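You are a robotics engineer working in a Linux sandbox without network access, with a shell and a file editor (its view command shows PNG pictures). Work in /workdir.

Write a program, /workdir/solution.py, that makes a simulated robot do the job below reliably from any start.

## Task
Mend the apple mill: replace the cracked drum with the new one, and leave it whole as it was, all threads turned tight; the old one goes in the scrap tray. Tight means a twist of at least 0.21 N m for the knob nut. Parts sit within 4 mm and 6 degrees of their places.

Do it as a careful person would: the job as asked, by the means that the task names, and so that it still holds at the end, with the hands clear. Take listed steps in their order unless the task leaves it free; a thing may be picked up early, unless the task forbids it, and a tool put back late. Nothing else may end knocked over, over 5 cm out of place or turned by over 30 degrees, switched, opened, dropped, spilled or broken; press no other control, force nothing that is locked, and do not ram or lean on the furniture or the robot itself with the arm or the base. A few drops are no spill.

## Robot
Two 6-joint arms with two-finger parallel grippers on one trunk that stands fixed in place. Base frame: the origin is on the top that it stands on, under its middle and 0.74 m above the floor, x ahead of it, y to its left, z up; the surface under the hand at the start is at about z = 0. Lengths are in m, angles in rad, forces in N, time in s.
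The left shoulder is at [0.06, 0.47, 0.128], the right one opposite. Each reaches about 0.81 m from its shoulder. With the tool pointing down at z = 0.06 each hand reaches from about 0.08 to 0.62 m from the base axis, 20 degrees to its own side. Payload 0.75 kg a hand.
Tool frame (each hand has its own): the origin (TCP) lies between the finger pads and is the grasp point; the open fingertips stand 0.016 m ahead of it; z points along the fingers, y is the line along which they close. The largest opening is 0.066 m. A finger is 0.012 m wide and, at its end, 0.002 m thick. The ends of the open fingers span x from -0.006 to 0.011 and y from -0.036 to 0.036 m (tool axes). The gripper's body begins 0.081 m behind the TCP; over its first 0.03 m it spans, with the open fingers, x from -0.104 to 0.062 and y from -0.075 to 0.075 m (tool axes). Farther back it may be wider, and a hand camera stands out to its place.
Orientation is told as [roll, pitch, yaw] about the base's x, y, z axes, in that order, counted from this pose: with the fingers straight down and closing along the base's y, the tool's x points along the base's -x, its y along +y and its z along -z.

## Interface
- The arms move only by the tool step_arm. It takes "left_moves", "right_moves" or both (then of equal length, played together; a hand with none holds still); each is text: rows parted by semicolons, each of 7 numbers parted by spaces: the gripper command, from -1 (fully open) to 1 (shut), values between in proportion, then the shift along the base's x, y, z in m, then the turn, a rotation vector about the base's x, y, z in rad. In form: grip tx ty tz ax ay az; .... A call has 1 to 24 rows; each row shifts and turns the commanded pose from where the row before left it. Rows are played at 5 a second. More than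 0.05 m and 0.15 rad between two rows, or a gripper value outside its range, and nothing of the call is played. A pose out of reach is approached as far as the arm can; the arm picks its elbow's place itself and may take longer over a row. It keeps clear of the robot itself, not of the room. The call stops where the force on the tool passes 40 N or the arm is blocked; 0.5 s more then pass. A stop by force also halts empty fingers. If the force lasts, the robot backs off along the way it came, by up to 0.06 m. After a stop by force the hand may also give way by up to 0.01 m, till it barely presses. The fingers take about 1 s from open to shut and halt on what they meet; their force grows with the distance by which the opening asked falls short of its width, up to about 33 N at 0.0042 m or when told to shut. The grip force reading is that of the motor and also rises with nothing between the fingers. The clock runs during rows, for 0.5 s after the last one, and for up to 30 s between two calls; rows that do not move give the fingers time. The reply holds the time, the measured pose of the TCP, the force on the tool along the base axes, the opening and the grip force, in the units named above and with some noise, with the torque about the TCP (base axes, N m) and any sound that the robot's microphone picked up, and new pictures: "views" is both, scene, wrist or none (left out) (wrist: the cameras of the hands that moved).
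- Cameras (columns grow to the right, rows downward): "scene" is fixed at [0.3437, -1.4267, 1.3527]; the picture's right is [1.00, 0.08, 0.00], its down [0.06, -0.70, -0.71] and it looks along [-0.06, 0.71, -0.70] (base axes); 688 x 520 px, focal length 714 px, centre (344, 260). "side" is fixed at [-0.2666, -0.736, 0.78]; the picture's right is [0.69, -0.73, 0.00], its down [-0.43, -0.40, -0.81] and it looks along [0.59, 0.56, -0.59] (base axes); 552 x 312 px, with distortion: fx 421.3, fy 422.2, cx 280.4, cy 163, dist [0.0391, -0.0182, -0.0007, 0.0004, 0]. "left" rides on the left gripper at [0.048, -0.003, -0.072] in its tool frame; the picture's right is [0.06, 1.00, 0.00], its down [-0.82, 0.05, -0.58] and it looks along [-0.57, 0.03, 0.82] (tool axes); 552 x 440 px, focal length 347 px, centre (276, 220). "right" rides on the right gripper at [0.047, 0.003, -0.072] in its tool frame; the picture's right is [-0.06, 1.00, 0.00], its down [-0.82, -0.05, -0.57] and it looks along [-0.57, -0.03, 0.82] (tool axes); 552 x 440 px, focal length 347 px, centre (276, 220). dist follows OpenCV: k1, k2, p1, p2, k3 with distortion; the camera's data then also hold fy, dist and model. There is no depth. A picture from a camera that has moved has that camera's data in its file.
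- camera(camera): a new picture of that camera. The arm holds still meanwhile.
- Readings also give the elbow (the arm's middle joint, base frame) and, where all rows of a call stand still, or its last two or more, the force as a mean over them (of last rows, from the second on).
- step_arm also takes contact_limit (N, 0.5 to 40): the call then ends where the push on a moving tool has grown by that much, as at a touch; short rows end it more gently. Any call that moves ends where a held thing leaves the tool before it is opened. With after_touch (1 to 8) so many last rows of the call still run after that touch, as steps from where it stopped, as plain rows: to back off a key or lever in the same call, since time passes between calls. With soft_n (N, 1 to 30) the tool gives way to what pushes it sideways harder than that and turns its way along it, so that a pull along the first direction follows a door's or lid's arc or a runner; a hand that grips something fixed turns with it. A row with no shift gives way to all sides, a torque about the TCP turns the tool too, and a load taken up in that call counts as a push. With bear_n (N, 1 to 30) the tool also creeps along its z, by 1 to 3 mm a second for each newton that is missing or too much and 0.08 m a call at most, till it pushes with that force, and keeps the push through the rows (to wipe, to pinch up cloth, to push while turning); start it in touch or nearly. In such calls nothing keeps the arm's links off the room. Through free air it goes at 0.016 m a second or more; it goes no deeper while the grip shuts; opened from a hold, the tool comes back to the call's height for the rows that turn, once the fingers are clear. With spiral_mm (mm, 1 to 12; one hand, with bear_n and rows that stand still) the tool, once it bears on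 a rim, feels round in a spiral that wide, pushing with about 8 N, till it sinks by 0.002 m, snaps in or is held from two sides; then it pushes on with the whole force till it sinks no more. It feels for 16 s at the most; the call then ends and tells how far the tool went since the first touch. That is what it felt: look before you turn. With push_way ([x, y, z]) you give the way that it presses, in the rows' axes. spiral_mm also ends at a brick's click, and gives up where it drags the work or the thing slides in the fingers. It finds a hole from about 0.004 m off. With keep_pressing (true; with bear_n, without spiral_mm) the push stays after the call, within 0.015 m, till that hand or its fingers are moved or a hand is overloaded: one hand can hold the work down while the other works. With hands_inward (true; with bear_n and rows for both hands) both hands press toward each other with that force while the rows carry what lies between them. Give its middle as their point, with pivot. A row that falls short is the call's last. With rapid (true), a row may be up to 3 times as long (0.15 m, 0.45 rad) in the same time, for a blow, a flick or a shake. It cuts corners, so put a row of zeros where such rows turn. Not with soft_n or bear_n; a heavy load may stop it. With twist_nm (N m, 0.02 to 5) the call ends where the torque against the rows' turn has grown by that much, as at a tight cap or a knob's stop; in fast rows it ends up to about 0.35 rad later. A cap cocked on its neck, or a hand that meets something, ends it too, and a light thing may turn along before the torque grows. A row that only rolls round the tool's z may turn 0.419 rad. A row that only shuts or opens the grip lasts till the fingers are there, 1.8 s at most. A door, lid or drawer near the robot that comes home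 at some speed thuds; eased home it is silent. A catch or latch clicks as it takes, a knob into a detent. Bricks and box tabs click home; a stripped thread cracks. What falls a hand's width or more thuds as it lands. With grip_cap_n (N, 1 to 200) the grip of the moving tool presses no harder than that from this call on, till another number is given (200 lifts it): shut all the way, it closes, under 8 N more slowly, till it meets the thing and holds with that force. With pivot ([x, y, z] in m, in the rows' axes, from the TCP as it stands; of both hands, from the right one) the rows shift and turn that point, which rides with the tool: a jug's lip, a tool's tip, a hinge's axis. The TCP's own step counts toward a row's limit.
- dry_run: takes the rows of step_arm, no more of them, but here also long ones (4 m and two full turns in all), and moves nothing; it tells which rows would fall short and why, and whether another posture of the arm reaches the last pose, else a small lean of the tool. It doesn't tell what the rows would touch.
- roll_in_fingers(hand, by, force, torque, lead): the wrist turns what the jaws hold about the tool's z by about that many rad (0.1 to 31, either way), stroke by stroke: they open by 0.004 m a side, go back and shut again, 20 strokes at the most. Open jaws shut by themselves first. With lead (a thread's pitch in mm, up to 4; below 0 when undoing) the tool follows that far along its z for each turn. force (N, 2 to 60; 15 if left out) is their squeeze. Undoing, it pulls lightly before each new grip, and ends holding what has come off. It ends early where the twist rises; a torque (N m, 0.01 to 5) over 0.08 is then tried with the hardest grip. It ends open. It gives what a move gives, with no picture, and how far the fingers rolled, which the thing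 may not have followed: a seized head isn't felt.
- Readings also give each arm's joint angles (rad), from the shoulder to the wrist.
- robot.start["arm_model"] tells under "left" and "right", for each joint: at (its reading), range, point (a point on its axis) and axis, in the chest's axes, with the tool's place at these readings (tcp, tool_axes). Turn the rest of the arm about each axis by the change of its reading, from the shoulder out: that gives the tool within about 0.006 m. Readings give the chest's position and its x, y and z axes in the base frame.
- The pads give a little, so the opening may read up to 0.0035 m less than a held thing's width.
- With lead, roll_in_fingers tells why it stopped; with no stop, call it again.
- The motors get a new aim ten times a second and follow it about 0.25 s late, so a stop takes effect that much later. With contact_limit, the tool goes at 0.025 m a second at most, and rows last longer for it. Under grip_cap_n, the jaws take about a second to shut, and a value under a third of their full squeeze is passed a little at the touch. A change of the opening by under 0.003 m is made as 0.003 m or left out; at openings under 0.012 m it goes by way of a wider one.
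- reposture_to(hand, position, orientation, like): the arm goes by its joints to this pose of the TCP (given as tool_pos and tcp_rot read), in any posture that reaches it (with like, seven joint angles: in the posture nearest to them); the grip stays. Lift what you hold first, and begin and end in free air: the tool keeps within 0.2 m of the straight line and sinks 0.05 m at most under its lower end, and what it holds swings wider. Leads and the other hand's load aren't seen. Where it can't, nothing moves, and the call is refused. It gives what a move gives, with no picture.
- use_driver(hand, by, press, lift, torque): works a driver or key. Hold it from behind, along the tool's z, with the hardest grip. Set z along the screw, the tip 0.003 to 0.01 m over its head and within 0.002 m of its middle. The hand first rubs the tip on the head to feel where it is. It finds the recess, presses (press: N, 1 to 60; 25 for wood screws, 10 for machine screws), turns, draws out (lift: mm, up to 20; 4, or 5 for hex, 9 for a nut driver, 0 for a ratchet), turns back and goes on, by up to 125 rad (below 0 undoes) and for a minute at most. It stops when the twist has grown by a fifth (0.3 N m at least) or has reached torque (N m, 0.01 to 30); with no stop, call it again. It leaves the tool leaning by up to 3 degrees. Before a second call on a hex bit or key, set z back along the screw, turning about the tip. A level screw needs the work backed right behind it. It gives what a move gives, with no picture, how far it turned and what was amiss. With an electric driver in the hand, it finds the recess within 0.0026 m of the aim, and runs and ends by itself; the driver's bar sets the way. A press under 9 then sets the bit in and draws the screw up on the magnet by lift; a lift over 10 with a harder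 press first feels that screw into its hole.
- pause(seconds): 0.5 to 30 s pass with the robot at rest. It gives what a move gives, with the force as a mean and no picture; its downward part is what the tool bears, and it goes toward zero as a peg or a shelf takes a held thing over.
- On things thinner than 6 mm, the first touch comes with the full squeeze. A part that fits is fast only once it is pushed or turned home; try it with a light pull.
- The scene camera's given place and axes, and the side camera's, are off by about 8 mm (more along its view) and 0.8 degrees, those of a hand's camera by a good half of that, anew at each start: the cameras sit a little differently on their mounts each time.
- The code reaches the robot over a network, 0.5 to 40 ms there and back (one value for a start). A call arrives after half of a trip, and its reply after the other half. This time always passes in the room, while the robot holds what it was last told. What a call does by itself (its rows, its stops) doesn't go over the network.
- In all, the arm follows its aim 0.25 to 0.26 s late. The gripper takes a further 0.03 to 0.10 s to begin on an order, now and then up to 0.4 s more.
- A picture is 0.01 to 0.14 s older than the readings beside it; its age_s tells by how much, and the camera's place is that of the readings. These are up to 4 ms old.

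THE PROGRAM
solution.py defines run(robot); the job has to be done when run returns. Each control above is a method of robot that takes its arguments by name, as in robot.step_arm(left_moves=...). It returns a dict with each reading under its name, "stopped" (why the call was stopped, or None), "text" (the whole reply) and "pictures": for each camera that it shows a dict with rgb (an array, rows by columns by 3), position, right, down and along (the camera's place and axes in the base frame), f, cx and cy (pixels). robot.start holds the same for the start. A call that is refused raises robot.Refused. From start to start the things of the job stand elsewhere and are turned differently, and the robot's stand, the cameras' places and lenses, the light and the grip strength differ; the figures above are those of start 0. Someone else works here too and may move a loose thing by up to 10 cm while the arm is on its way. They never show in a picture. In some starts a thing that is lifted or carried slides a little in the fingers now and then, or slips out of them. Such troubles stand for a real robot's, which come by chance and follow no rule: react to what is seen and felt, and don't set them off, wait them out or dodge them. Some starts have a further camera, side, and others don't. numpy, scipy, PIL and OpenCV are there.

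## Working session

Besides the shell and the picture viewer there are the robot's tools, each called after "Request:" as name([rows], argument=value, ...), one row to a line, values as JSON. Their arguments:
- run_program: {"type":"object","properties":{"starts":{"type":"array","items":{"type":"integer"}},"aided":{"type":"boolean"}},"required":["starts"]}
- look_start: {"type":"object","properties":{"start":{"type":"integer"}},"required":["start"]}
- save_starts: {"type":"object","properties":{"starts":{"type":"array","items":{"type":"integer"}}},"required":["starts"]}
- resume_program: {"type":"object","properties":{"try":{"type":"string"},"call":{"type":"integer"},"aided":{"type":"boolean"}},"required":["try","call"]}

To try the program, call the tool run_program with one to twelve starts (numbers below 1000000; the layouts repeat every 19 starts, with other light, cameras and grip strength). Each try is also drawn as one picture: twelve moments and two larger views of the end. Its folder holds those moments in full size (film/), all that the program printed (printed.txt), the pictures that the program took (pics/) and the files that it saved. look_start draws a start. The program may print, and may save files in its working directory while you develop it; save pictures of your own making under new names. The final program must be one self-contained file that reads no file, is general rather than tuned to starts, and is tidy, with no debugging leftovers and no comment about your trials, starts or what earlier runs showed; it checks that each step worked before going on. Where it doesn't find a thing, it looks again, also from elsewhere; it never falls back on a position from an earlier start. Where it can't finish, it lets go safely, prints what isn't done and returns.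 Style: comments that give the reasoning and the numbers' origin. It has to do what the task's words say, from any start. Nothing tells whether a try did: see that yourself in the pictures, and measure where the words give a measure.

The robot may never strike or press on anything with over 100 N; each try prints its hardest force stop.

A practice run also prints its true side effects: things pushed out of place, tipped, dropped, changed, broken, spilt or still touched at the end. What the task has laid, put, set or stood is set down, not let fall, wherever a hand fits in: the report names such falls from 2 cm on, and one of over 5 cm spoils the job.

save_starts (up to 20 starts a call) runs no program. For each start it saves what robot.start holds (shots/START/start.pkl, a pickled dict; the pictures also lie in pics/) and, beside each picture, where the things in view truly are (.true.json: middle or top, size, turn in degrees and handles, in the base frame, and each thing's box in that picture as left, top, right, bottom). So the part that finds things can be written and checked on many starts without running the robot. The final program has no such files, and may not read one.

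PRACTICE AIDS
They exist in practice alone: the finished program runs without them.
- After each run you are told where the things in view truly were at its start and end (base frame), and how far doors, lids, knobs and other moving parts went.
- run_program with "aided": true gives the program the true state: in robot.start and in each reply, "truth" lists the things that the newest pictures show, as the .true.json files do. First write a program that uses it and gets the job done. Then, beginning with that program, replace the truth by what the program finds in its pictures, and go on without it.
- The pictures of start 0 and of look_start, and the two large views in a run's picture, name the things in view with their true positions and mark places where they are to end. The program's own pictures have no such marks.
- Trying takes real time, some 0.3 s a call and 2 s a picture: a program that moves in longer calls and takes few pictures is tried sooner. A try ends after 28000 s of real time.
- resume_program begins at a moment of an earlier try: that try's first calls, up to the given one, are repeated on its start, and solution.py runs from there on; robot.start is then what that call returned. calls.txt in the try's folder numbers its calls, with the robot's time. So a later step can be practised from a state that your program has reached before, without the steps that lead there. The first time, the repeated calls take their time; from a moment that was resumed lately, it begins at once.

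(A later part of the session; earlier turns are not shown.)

```bash
cd /workdir; ls; wc -l src/* harness.py lib.py
```

```text
__pycache__
ba0.py
dev_arm.py
dev_arm2.py
dev_cal.py
dev_col.py
dev_dims.py
dev_finger.py
dev_id.py
dev_id2.py
dev_model.py
dev_top.py
dims0.pkl
dims1.pkl
exp1.py
exp2.py
exp3.py
exp4.py
exp5.py
exp6.py
exp_fine.py
exp_id.py
harness.py
lib.py
m1.py
m2.py
m3.py
m4.py
m5.py
m6.py
meas.py
mk.sh
mont.py
mv.py
pics
plot.py
runs
shots
solution.py
src
start0
t.py
v
  174 src/a_geom.py
  254 src/b_see.py
   81 src/c_parts.py
  249 src/d_arm.py
   77 src/e_bench.py
  132 harness.py
   27 lib.py
  994 total
```

```bash
cd /workdir; cat src/a_geom.py src/b_see.py
```

```text
import itertools
from dataclasses import dataclass

import cv2
import numpy as np
from scipy.optimize import least_squares
from scipy.spatial.transform import Rotation

# ------------------------------------------------------------------ poses
# Lengths are millimetres everywhere but in the calls to the robot.  A pose is a
# 4 x 4 matrix; a small change of pose is a shift and a turn about its own origin,
# both along the base axes.

DEG = np.pi / 180
X, Y, Z = np.eye(3)


def turn(vector):
    return cv2.Rodrigues(np.asarray(vector, float))[0]


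def turn_of(matrix):
    return Rotation.from_matrix(matrix).as_rotvec()


def pose(place=(0, 0, 0), rotation=None):
    result = np.eye(4)
    result[:3, 3] = place
    if rotation is not None:
        result[:3, :3] = rotation
    return result


def inv(t):
    return pose(-t[:3, :3].T @ t[:3, 3], t[:3, :3].T)


def apply(t, points):
    return np.asarray(points, float) @ t[:3, :3].T + t[:3, 3]


def shifted(t, shift):
    return pose(t[:3, 3] + shift, t[:3, :3])


def nudged(t, change):
    return pose(t[:3, 3] + change[:3], turn(change[3:]) @ t[:3, :3])


def change_to(new, old):
    return np.r_[new[:3, 3] - old[:3, 3], turn_of(new[:3, :3] @ old[:3, :3].T)]


def unit(v):
    return v / np.maximum(np.linalg.norm(v, axis=-1, keepdims=True), 1e-12)


def swing(a, b):
    """The smallest turn that takes one unit vector to another."""
    return unit(np.cross(a, b)) * np.arctan2(np.linalg.norm(np.cross(a, b)), a @ b)


def cross_matrix(v):
    return np.array([[0, -v[2], v[1]], [v[2], 0, -v[0]], [-v[1], v[0], 0]])


def lever(arm):
    """Maps a change of pose to the same change as seen at a point `arm` away."""
    result = np.eye(6)
    result[:3, 3:] = -cross_matrix(arm)
    return result


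def spread(mm, degrees, axes=np.eye(3)):
    """Covariance of a pose from its deviations along and about the given axes."""
    both = np.kron(np.eye(2), axes)
    return both @ np.diag(np.r_[np.ones(3) * mm, np.ones(3) * degrees * DEG] ** 2) @ both.T


def wrapped(angle, period=2 * np.pi):
    return (angle + period / 2) % period - period / 2


def yaw_of(t):
    return np.arctan2(t[1, 0] - t[0, 1], t[0, 0] + t[1, 1])


# ------------------------------------------------------------------ shapes

class Solid:
    """A convex body between two like polygons, less any convex holes."""

    def __init__(self, first, second, stuff=None, holes=()):
        self.stuff, self.holes = stuff, holes
        first, second = np.array(first, float), np.array(second, float)
        self.corners = np.vstack([first, second])
        n = len(first)
        i, j = np.arange(n), (np.arange(n) + 1) % n
        sides = np.cross(second[j] - first, second - first[j])
        ends = [np.cross(p - p.mean(0), p[j] - p.mean(0)).sum(0) for p in (first, second)]
        normals = unit(np.vstack([sides, *ends]))
        on_face = np.vstack([(first + first[j] + second + second[j]) / 4, first.mean(0), second.mean(0)])
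        normals *= np.sign(((on_face - self.corners.mean(0)) * normals).sum(1))[:, None]
        self.planes = np.c_[normals, (normals * on_face).sum(1)]
        self.edges = np.stack([np.vstack([first, second, first[j]]), np.vstack([first[j], second[j], second[j]])], 1)
        self.edge_faces = np.c_[np.r_[i, i, i], np.r_[np.full(n, n), np.full(n, n + 1), j]]

    def moved(self, where):
        return Solid(*np.split(apply(where, self.corners), 2), self.stuff, [hole.moved(where) for hole in self.holes])


def slab(x, y, z):
    return [(x[0], y[0], z), (x[1], y[0], z), (x[1], y[1], z), (x[0], y[1], z)]


def both_ways(span):
    return span if isinstance(span, tuple) else (-span, span)


def box(x, y, z, stuff=None, holes=()):
    """Each span is (from, to), or one number for as much either way."""
    x, y, z = map(both_ways, (x, y, z))
    return Solid(slab(x, y, z[0]), slab(x, y, z[1]), stuff, holes)


def rod(axis, span, radius, stuff=None, holes=(), at=(0, 0, 0), facets=24):
    """A cylinder along a coordinate axis; with two radii, a cone."""
    angle = (np.arange(facets) + 0.5) * 2 * np.pi / facets
    circle = np.outer(np.cos(angle), np.roll(axis, 1)) + np.outer(np.sin(angle), np.roll(axis, 2))
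    ends = [circle * r + axis * s + at for r, s in zip(np.ones(2) * radius, both_ways(span))]
    return Solid(*ends, stuff, holes)


class Shape:
    """A rigid part: its solids, packed for casting rays and listing edges."""

    def __init__(self, *solids, creases=True):
        self.solids, self.creases = solids, creases
        holes = [(k, hole) for k, solid in enumerate(solids) for hole in solid.holes]
        every = list(solids) + [hole for _, hole in holes]
        sizes = [len(s.planes) for s in every]
        self.starts = np.cumsum([0] + sizes[:-1])
        self.planes = np.vstack([s.planes for s in every])
        self.hole_in = [(k, len(solids) + i) for i, (k, _) in enumerate(holes)]
        self.stuff = np.array([s.stuff for s in solids])
        self.edges = np.vstack([s.edges for s in every])
        self.edge_faces = np.vstack([s.edge_faces + start for s, start in zip(every, self.starts)])
        self.of_hole = np.concatenate([np.full(len(s.edges), k >= len(solids)) for k, s in enumerate(every)])
        normals = self.planes[self.edge_faces, :3]
        self.sharp = (normals[:, 0] * normals[:, 1]).sum(1) < np.cos(32 * DEG)
        self.corners = np.vstack([s.corners for s in solids])
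        self.middle = (self.corners.min(0) + self.corners.max(0)) / 2
        self.radius = np.linalg.norm(self.corners - self.middle, axis=1).max()

    def cast(self, origin, rays):
        """How far along each ray the part is met (inf if not), and its stuff there."""
        depth, stuff = np.full(len(rays), np.inf), np.zeros(len(rays), int)
        near = np.linalg.norm(np.cross(unit(rays), self.middle - origin), axis=1) < self.radius
        if not near.any():
            return depth, stuff
        slope = (self.planes[:, :3] @ rays[near].T).astype(np.float32)
        slope[slope == 0] = 1e-9
        t = (self.planes[:, 3] - self.planes[:, :3] @ origin).astype(np.float32)[:, None] / slope
        ends = np.r_[self.starts[1:], len(t)]
        enter, leave = np.where(slope < 0, t, -np.inf), np.where(slope > 0, t, np.inf)
        enter = np.array([enter[a:b].max(0) for a, b in zip(self.starts, ends)])
        leave = np.array([leave[a:b].min(0) for a, b in zip(self.starts, ends)])
        for k, h in self.hole_in * 2:
            inside = (enter[h] < enter[k] + 0.02) & (leave[h] > enter[k]) & (leave[h] > enter[h])
            enter[k] = np.where(inside, leave[h], enter[k])
        n = len(self.solids)
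        met = np.where((enter[:n] < leave[:n] - 0.02) & (enter[:n] > 0), enter[:n], np.inf)
        depth[near], stuff[near] = met.min(0), self.stuff[met.argmin(0)]
        return depth, stuff


# ------------------------------------------------------------------ seeing

OTHER, GREEN, RED, WOOD, OCHRE, STEEL, BLACK, RUST, BROWN = range(9)

# What each stuff looks like: the ranges of log(red / green), log(blue / green) and
# log brightness that hold nearly all its pixels, once the table's hue is TABLE_HUE.
# OTHER is whatever lies behind the parts, which is mostly the table.
TABLE_HUE = np.array([0.07, -0.20])
LOOKS = np.array([
    [(-0.05, 0.16), (-0.36, 0.05), (4.3, 9.0)],   # OTHER
    [(-2.00, -0.05), (-0.70, 0.05), (0.0, 9.0)],  # GREEN
    [(0.50, 3.00), (-0.50, 0.15), (0.0, 9.0)],    # RED
    [(0.18, 0.52), (-0.85, -0.36), (3.3, 9.0)],   # WOOD
    [(0.17, 0.75), (-1.50, -0.48), (3.0, 9.0)],   # OCHRE
    [(-0.08, 0.28), (-0.48, 0.12), (3.6, 9.0)],   # STEEL
    [(-0.15, 0.22), (-0.32, 0.25), (0.0, 4.3)],   # BLACK
    [(0.10, 0.90), (-0.60, -0.05), (0.0, 4.6)],   # RUST
    [(0.08, 0.32), (-0.38, -0.04), (2.5, 5.1)],   # BROWN
], np.float32)
LOOK_SOFTNESS = np.array([0.05, 0.06, 0.2], np.float32)


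class View:
    """A picture, free of distortion, with the pose its camera is believed to have."""

    def __init__(self, picture, camera=None, tint=(0, 0)):
        rgb = np.asarray(picture["rgb"], np.uint8)
        self.f, self.centre = picture["f"], np.array([picture["cx"], picture["cy"]]) - 0.5
        if picture.get("dist") is not None:
            def lens(fy):
                return np.array([[self.f, 0, self.centre[0]], [0, fy, self.centre[1]], [0, 0, 1]])
            rgb = cv2.undistort(rgb, lens(picture.get("fy", self.f)), np.array(picture["dist"]), None, lens(self.f))
        self.rgb = rgb
        self.size = np.array(rgb.shape[1::-1])
        axes = np.array([picture["right"], picture["down"], picture["along"]]).T
        self.told = pose(np.array(picture["position"]) * 1000, Rotation.from_matrix(axes).as_matrix())
        self.camera = self.told if camera is None else camera
        # The square root evens out the grain between dark and bright areas.
        self.tone = cv2.GaussianBlur(np.sqrt(rgb.astype(np.float32) + 12), (0, 0), 0.7)
        red, green, blue = cv2.split(np.log(cv2.GaussianBlur(rgb.astype(np.float32), (0, 0), 0.9) + 12))
        self.colour = cv2.merge([red - green - float(tint[0]), blue - green - float(tint[1]), (red + green + blue) / 3])
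        self.looks = np.array([self.likeness(ranges) for ranges in LOOKS])
        self.looks[OTHER] = np.maximum(self.looks[OTHER], 0.3)
        self.looks[GREEN] = np.maximum(self.looks[GREEN], 0.8 * (self.colour[..., 2] < 3.2))
        self.blind = np.zeros(rgb.shape[:2], bool)
        self.distance = None

    def likeness(self, ranges):
        outside = np.maximum(np.maximum(ranges[:, 0] - self.colour, self.colour - ranges[:, 1]), 0) / LOOK_SOFTNESS
        return np.exp(-0.5 * (outside ** 2).sum(2))

    def project(self, points):
        local = apply(inv(self.camera), points)
        return self.f * local[..., :2] / np.maximum(local[..., 2:], 1) + self.centre, local[..., 2]

    def rays(self, pixels):
        flat = (np.asarray(pixels, float) - self.centre) / self.f
        return np.concatenate([flat, np.ones(flat.shape[:-1] + (1,))], -1) @ self.camera[:3, :3].T

    def on_level(self, pixels, height):
        rays = self.rays(pixels)
        return self.camera[:3, 3] + rays * (height - self.camera[2, 3]) / np.minimum(rays[..., 2:], -1e-3)

    def shows(self, pixels, margin=4):
        inside = ((pixels > margin) & (pixels < self.size - 1 - margin)).all(-1)
        column, row = np.moveaxis(np.clip(np.round(pixels), 0, self.size - 1).astype(int), -1, 0)
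        return inside & ~self.blind[row, column]

    def edge_distance(self):
        """For eight headings, each pixel's distance from the nearest edge that runs so."""
        if self.distance is None:
            dx, dy = (cv2.Sobel(self.tone, cv2.CV_32F, *order) for order in ((1, 0), (0, 1)))
            edge = cv2.Canny((dx * 100).astype(np.int16), (dy * 100).astype(np.int16), 120, 220, L2gradient=True) > 0
            angle = np.arctan2(2 * (dx * dy).sum(2), (dx ** 2 - dy ** 2).sum(2)) / 2
            self.distance = np.array([
                cv2.distanceTransform(np.uint8(~edge | self.blind | (abs(wrapped(angle - k * np.pi / 8, np.pi)) > 0.35)),
                                      cv2.DIST_L2, 3) for k in range(8)])
        return self.distance

    def parts(self, pixels, side, stuff):
        """How well the colours either side of the pixels fit two stuffs, in that order."""
        def like(at, kind):
            column, row = np.moveaxis(np.clip(at + 0.5, 0, self.size - 1).astype(int), -1, 0)
            return self.looks[kind, row, column]
        first, second = stuff[..., 0], stuff[..., 1]
        reverse = like(pixels - side, second) * like(pixels + side, first) * (first != second)
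        return like(pixels - side, first) * like(pixels + side, second) * (1 - 0.6 * reverse)

    def cast(self, pixels, bodies):
        rays = self.rays(pixels)
        depth, stuff = np.full(len(rays), np.inf), np.full(len(rays), OTHER)
        for shape, where in bodies:
            d, s = shape.cast(apply(inv(where), self.camera[:3, 3]), rays @ where[:3, :3])
            stuff, depth = np.where(d < depth, s, stuff), np.minimum(d, depth)
        return depth, stuff


class Outline:
    """Points on those edges of a part that a view should show."""

    def __init__(self, view, shape, where, others=(), gap=5.0):
        eye = apply(inv(where), view.camera[:3, 3])
        facing = (shape.planes[:, :3] @ eye > shape.planes[:, 3])[shape.edge_faces]
        ends, depth = view.project(apply(where, shape.edges))
        wanted = np.where(shape.of_hole, shape.sharp, (facing[:, 0] != facing[:, 1]) | (facing[:, 0] & shape.sharp))
        wanted &= depth.min(1) > 8
        length = np.minimum(np.linalg.norm(ends[:, 1] - ends[:, 0], axis=1), 900) * wanted
        marks = np.arange(gap / 2, length.sum(), gap)
        edge = np.searchsorted(np.cumsum(length), marks)
        part = 1 - (np.cumsum(length)[edge] - marks) / length[edge]
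        points = shape.edges[edge, 0] + part[:, None] * (shape.edges[edge, 1] - shape.edges[edge, 0])
        pixels, depth = view.project(apply(where, points))
        normals = unit(ends[edge, 1] - ends[edge, 0])[:, ::-1] * (1, -1)
        keep = view.shows(pixels)
        edge, part, points, pixels, depth, normals = (a[keep] for a in (edge, part, points, pixels, depth, normals))
        # A ray to either side tells whether the edge is hidden, whether the surface
        # really breaks there, and which two stuffs meet.
        beside = np.vstack([pixels - 0.8 * normals, pixels + 0.8 * normals])
        met, stuff = (a.reshape(2, -1) for a in view.cast(beside, [(shape, where), *others]))
        behind = (1 - depth / met) * view.f
        keep = (behind.max(0) > -4) & (behind.min(0) < 4) & (behind.min(0) > -20)
        keep &= (np.abs(behind.sum(0)) > 0.3) & shape.creases | (stuff[0] != stuff[1])
        self.edge, self.part, self.points, self.normals = edge[keep], part[keep], points[keep], normals[keep]
        self.pixels, self.stuff = pixels[keep], stuff[:, keep].T
        self.step = (behind.max(0) > 8)[keep]

    def motion(self, view, where):
        """Where the points show, and how they move there as the pose is nudged."""
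        world = apply(where, self.points)
        pixels, depth = view.project(world)
        flat = (pixels - view.centre) / view.f
        axes = view.camera[:3, :3].T
        by_shift = (axes[:2] - flat[:, :, None] * axes[2]) * (view.f / np.maximum(depth, 1))[:, None, None]
        return pixels, np.concatenate([by_shift, np.cross((world - where[:3, 3])[:, None], by_shift)], 2)


def sample(image, pixels):
    pixels = pixels.astype(np.float32)
    return cv2.remap(image, pixels[..., 0], pixels[..., 1], cv2.INTER_LINEAR, borderMode=cv2.BORDER_REPLICATE)


def edges_across(view, outline, reach):
    """The picture's edges across each outline point: their offsets (px) and weights."""
    offsets = np.arange(-reach - 1, reach + 1.1, 0.5)
    line = outline.pixels[:, None] + offsets[:, None] * outline.normals[:, None]
    along = (outline.normals[:, ::-1] * (1, -1))[:, None]
    tone = sum(sample(view.tone, line + k * along) for k in (-1.5, 0, 1.5)) / 3
    slope = np.linalg.norm(tone[:, 2:] - tone[:, :-2], axis=2)
    before, here, after = slope[:, :-2], slope[:, 1:-1], slope[:, 2:]
    peak = (here > before) & (here >= after) & view.shows(line[:, 2:-2], 1)
    offset = offsets[2:-2] + 0.25 * (after - before) / np.maximum(2 * here - before - after, 1e-6)
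    fits = view.parts(line[:, 2:-2], 2.5 * outline.normals[:, None], outline.stuff[:, None])
    weight = peak * here ** 2 / (here ** 2 + 0.4 ** 2) * (0.08 + 0.92 * np.sqrt(fits))
    best = np.argsort(-weight, axis=1)[:, :4]
    return np.take_along_axis(offset, best, 1), np.take_along_axis(weight, best, 1)


@dataclass
class Sighting:
    """A part's pose as fitted to one view."""
    pose: np.ndarray
    cov: np.ndarray        # what is left of the doubt about it
    weight: np.ndarray     # what the picture alone knows (inverse covariance) ...
    pull: np.ndarray       # ... and its gradient at that pose
    share: float           # of the outline that has a fitting edge
    count: float           # of such points

    def alone(self):
        """The covariance and the pose that the picture would give by itself."""
        cov = np.linalg.inv(self.weight + np.linalg.inv(spread(30, 10)))
        return cov, nudged(self.pose, cov @ self.pull)


def rough_poses(view, shape, where, cov, others, number):
    """The best few of many poses drawn from the doubt about a part."""
    outline = Outline(view, shape, where, others, gap=4)
    if len(outline.points) < 12:
        return [where]
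    pixels, motion = outline.motion(view, where)
    some = np.linspace(0, len(pixels) - 1, min(len(pixels), 220)).astype(int)
    pixels, motion, normals, stuff = pixels[some], motion[some], outline.normals[some], outline.stuff[some]
    doubt = np.sqrt(np.einsum("nij,jk,nik->n", motion, cov, motion).mean())
    if doubt < 2.5:
        return [where]
    heading = np.round(np.arctan2(normals[:, 1], normals[:, 0]) * 8 / np.pi).astype(int) % 8
    distance, root = view.edge_distance(), np.linalg.cholesky(cov + 1e-12 * np.eye(6))
    rng = np.random.default_rng(0)

    def score(draws, blur):
        at = pixels + (draws @ root.T @ motion.reshape(-1, 6).T).reshape(len(draws), -1, 2)
        u, v = np.moveaxis(np.clip(np.round(at), 0, view.size - 1).astype(int), -1, 0)
        near = np.exp(-0.5 * (distance[heading, v, u] / blur) ** 2)
        fits = view.parts(at, (blur + 1.5) * normals, stuff)
        return ((near + 0.25) * (fits + 0.1)).mean(1) - 0.004 * (draws ** 2).sum(1)

    blur = float(np.clip(doubt / 6, 2, 5))
    draws = rng.normal(size=(int(np.clip(12 * doubt ** 2, 300, 4000)), 6))
    order, starts = np.argsort(-score(draws, blur)), []
    moves = (motion[::8].reshape(-1, 6) @ root)
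    for draw in draws[order[:300]]:
        if len(starts) < 2 * number and all(np.sqrt(np.mean((moves @ (draw - s)) ** 2) * 2) > 2 * blur for s in starts):
            starts.append(draw)
    # Each is then improved by smaller draws that move the outline by some pixels.
    gram = moves.T @ moves * 2 / len(moves)
    found = []
    for draw in starts:
        for step in (blur, blur / 1.5, 1.5):
            local = np.linalg.cholesky(np.linalg.inv(gram / step ** 2 * 2 + 2 * np.eye(6)))
            tries = np.vstack([draw, draw + rng.normal(size=(120, 6)) @ local.T])
            scores = score(tries, max(step, 1.5))
            draw = tries[np.argsort(-scores)[:4]].mean(0)
        found.append((scores.max(), draw))
    found.sort(key=lambda item: -item[0])
    return [nudged(where, root @ draw) for value, draw in found[:number] if value > found[0][0] - 0.12]


def refine(view, shape, where, prior, cov, others):
    """Pulls a part's outline onto the nearest fitting edges."""
    trust = np.linalg.inv(cov)
    seen = Sighting(where, cov, np.zeros((6, 6)), np.zeros(6), 0.0, 0.0)
    for reach in (7, 4, 3):
        outline = Outline(view, shape, where, others, gap=4)
        if len(outline.points) < 8:
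            return seen
        across = np.einsum("ni,nij->nj", outline.normals, outline.motion(view, where)[1])
        offset, weight = edges_across(view, outline, reach)
        change, home = np.zeros(6), change_to(prior, where)
        for blur in np.geomspace(reach / 2.2, 0.7, 7):
            near = weight * np.exp(-0.5 * ((offset - (across @ change)[:, None]) / blur) ** 2)
            match = near.sum(1) / (near.sum(1) + 0.1)
            goal = (near * offset).sum(1) / (near.sum(1) + 1e-9)
            # Neighbouring points err alike, so each counts as a quarter.
            rows = across.T * match / (2 * blur) ** 2
            change = np.linalg.solve(rows @ across + trust, rows @ goal + trust @ home)
        where = nudged(where, change)
    plain = np.where(outline.stuff[:, 0] != outline.stuff[:, 1], 1, np.where(outline.step, 0.5, 0.25))
    count = (np.minimum(near.max(1) * 1.5, 1) * plain).sum()
    return Sighting(where, np.linalg.inv(rows @ across + trust), rows @ across, rows @ (goal - across @ change),
                    count / plain.sum(), count)


def locate(view, shape, where, cov, others=(), tries=3):
    """Finds a part in a view, given about where it is and how sure that is."""
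    cov = cov + spread(0.02, 0.01)
    trust = np.linalg.inv(cov)

    def merit(seen):
        off = change_to(seen.pose, where)
        return seen.share * seen.count / (seen.count + 15) - 0.004 * off @ trust @ off

    return max((refine(view, shape, start, where, cov, others)
                for start in rough_poses(view, shape, where, cov, others, tries)), key=merit)
```

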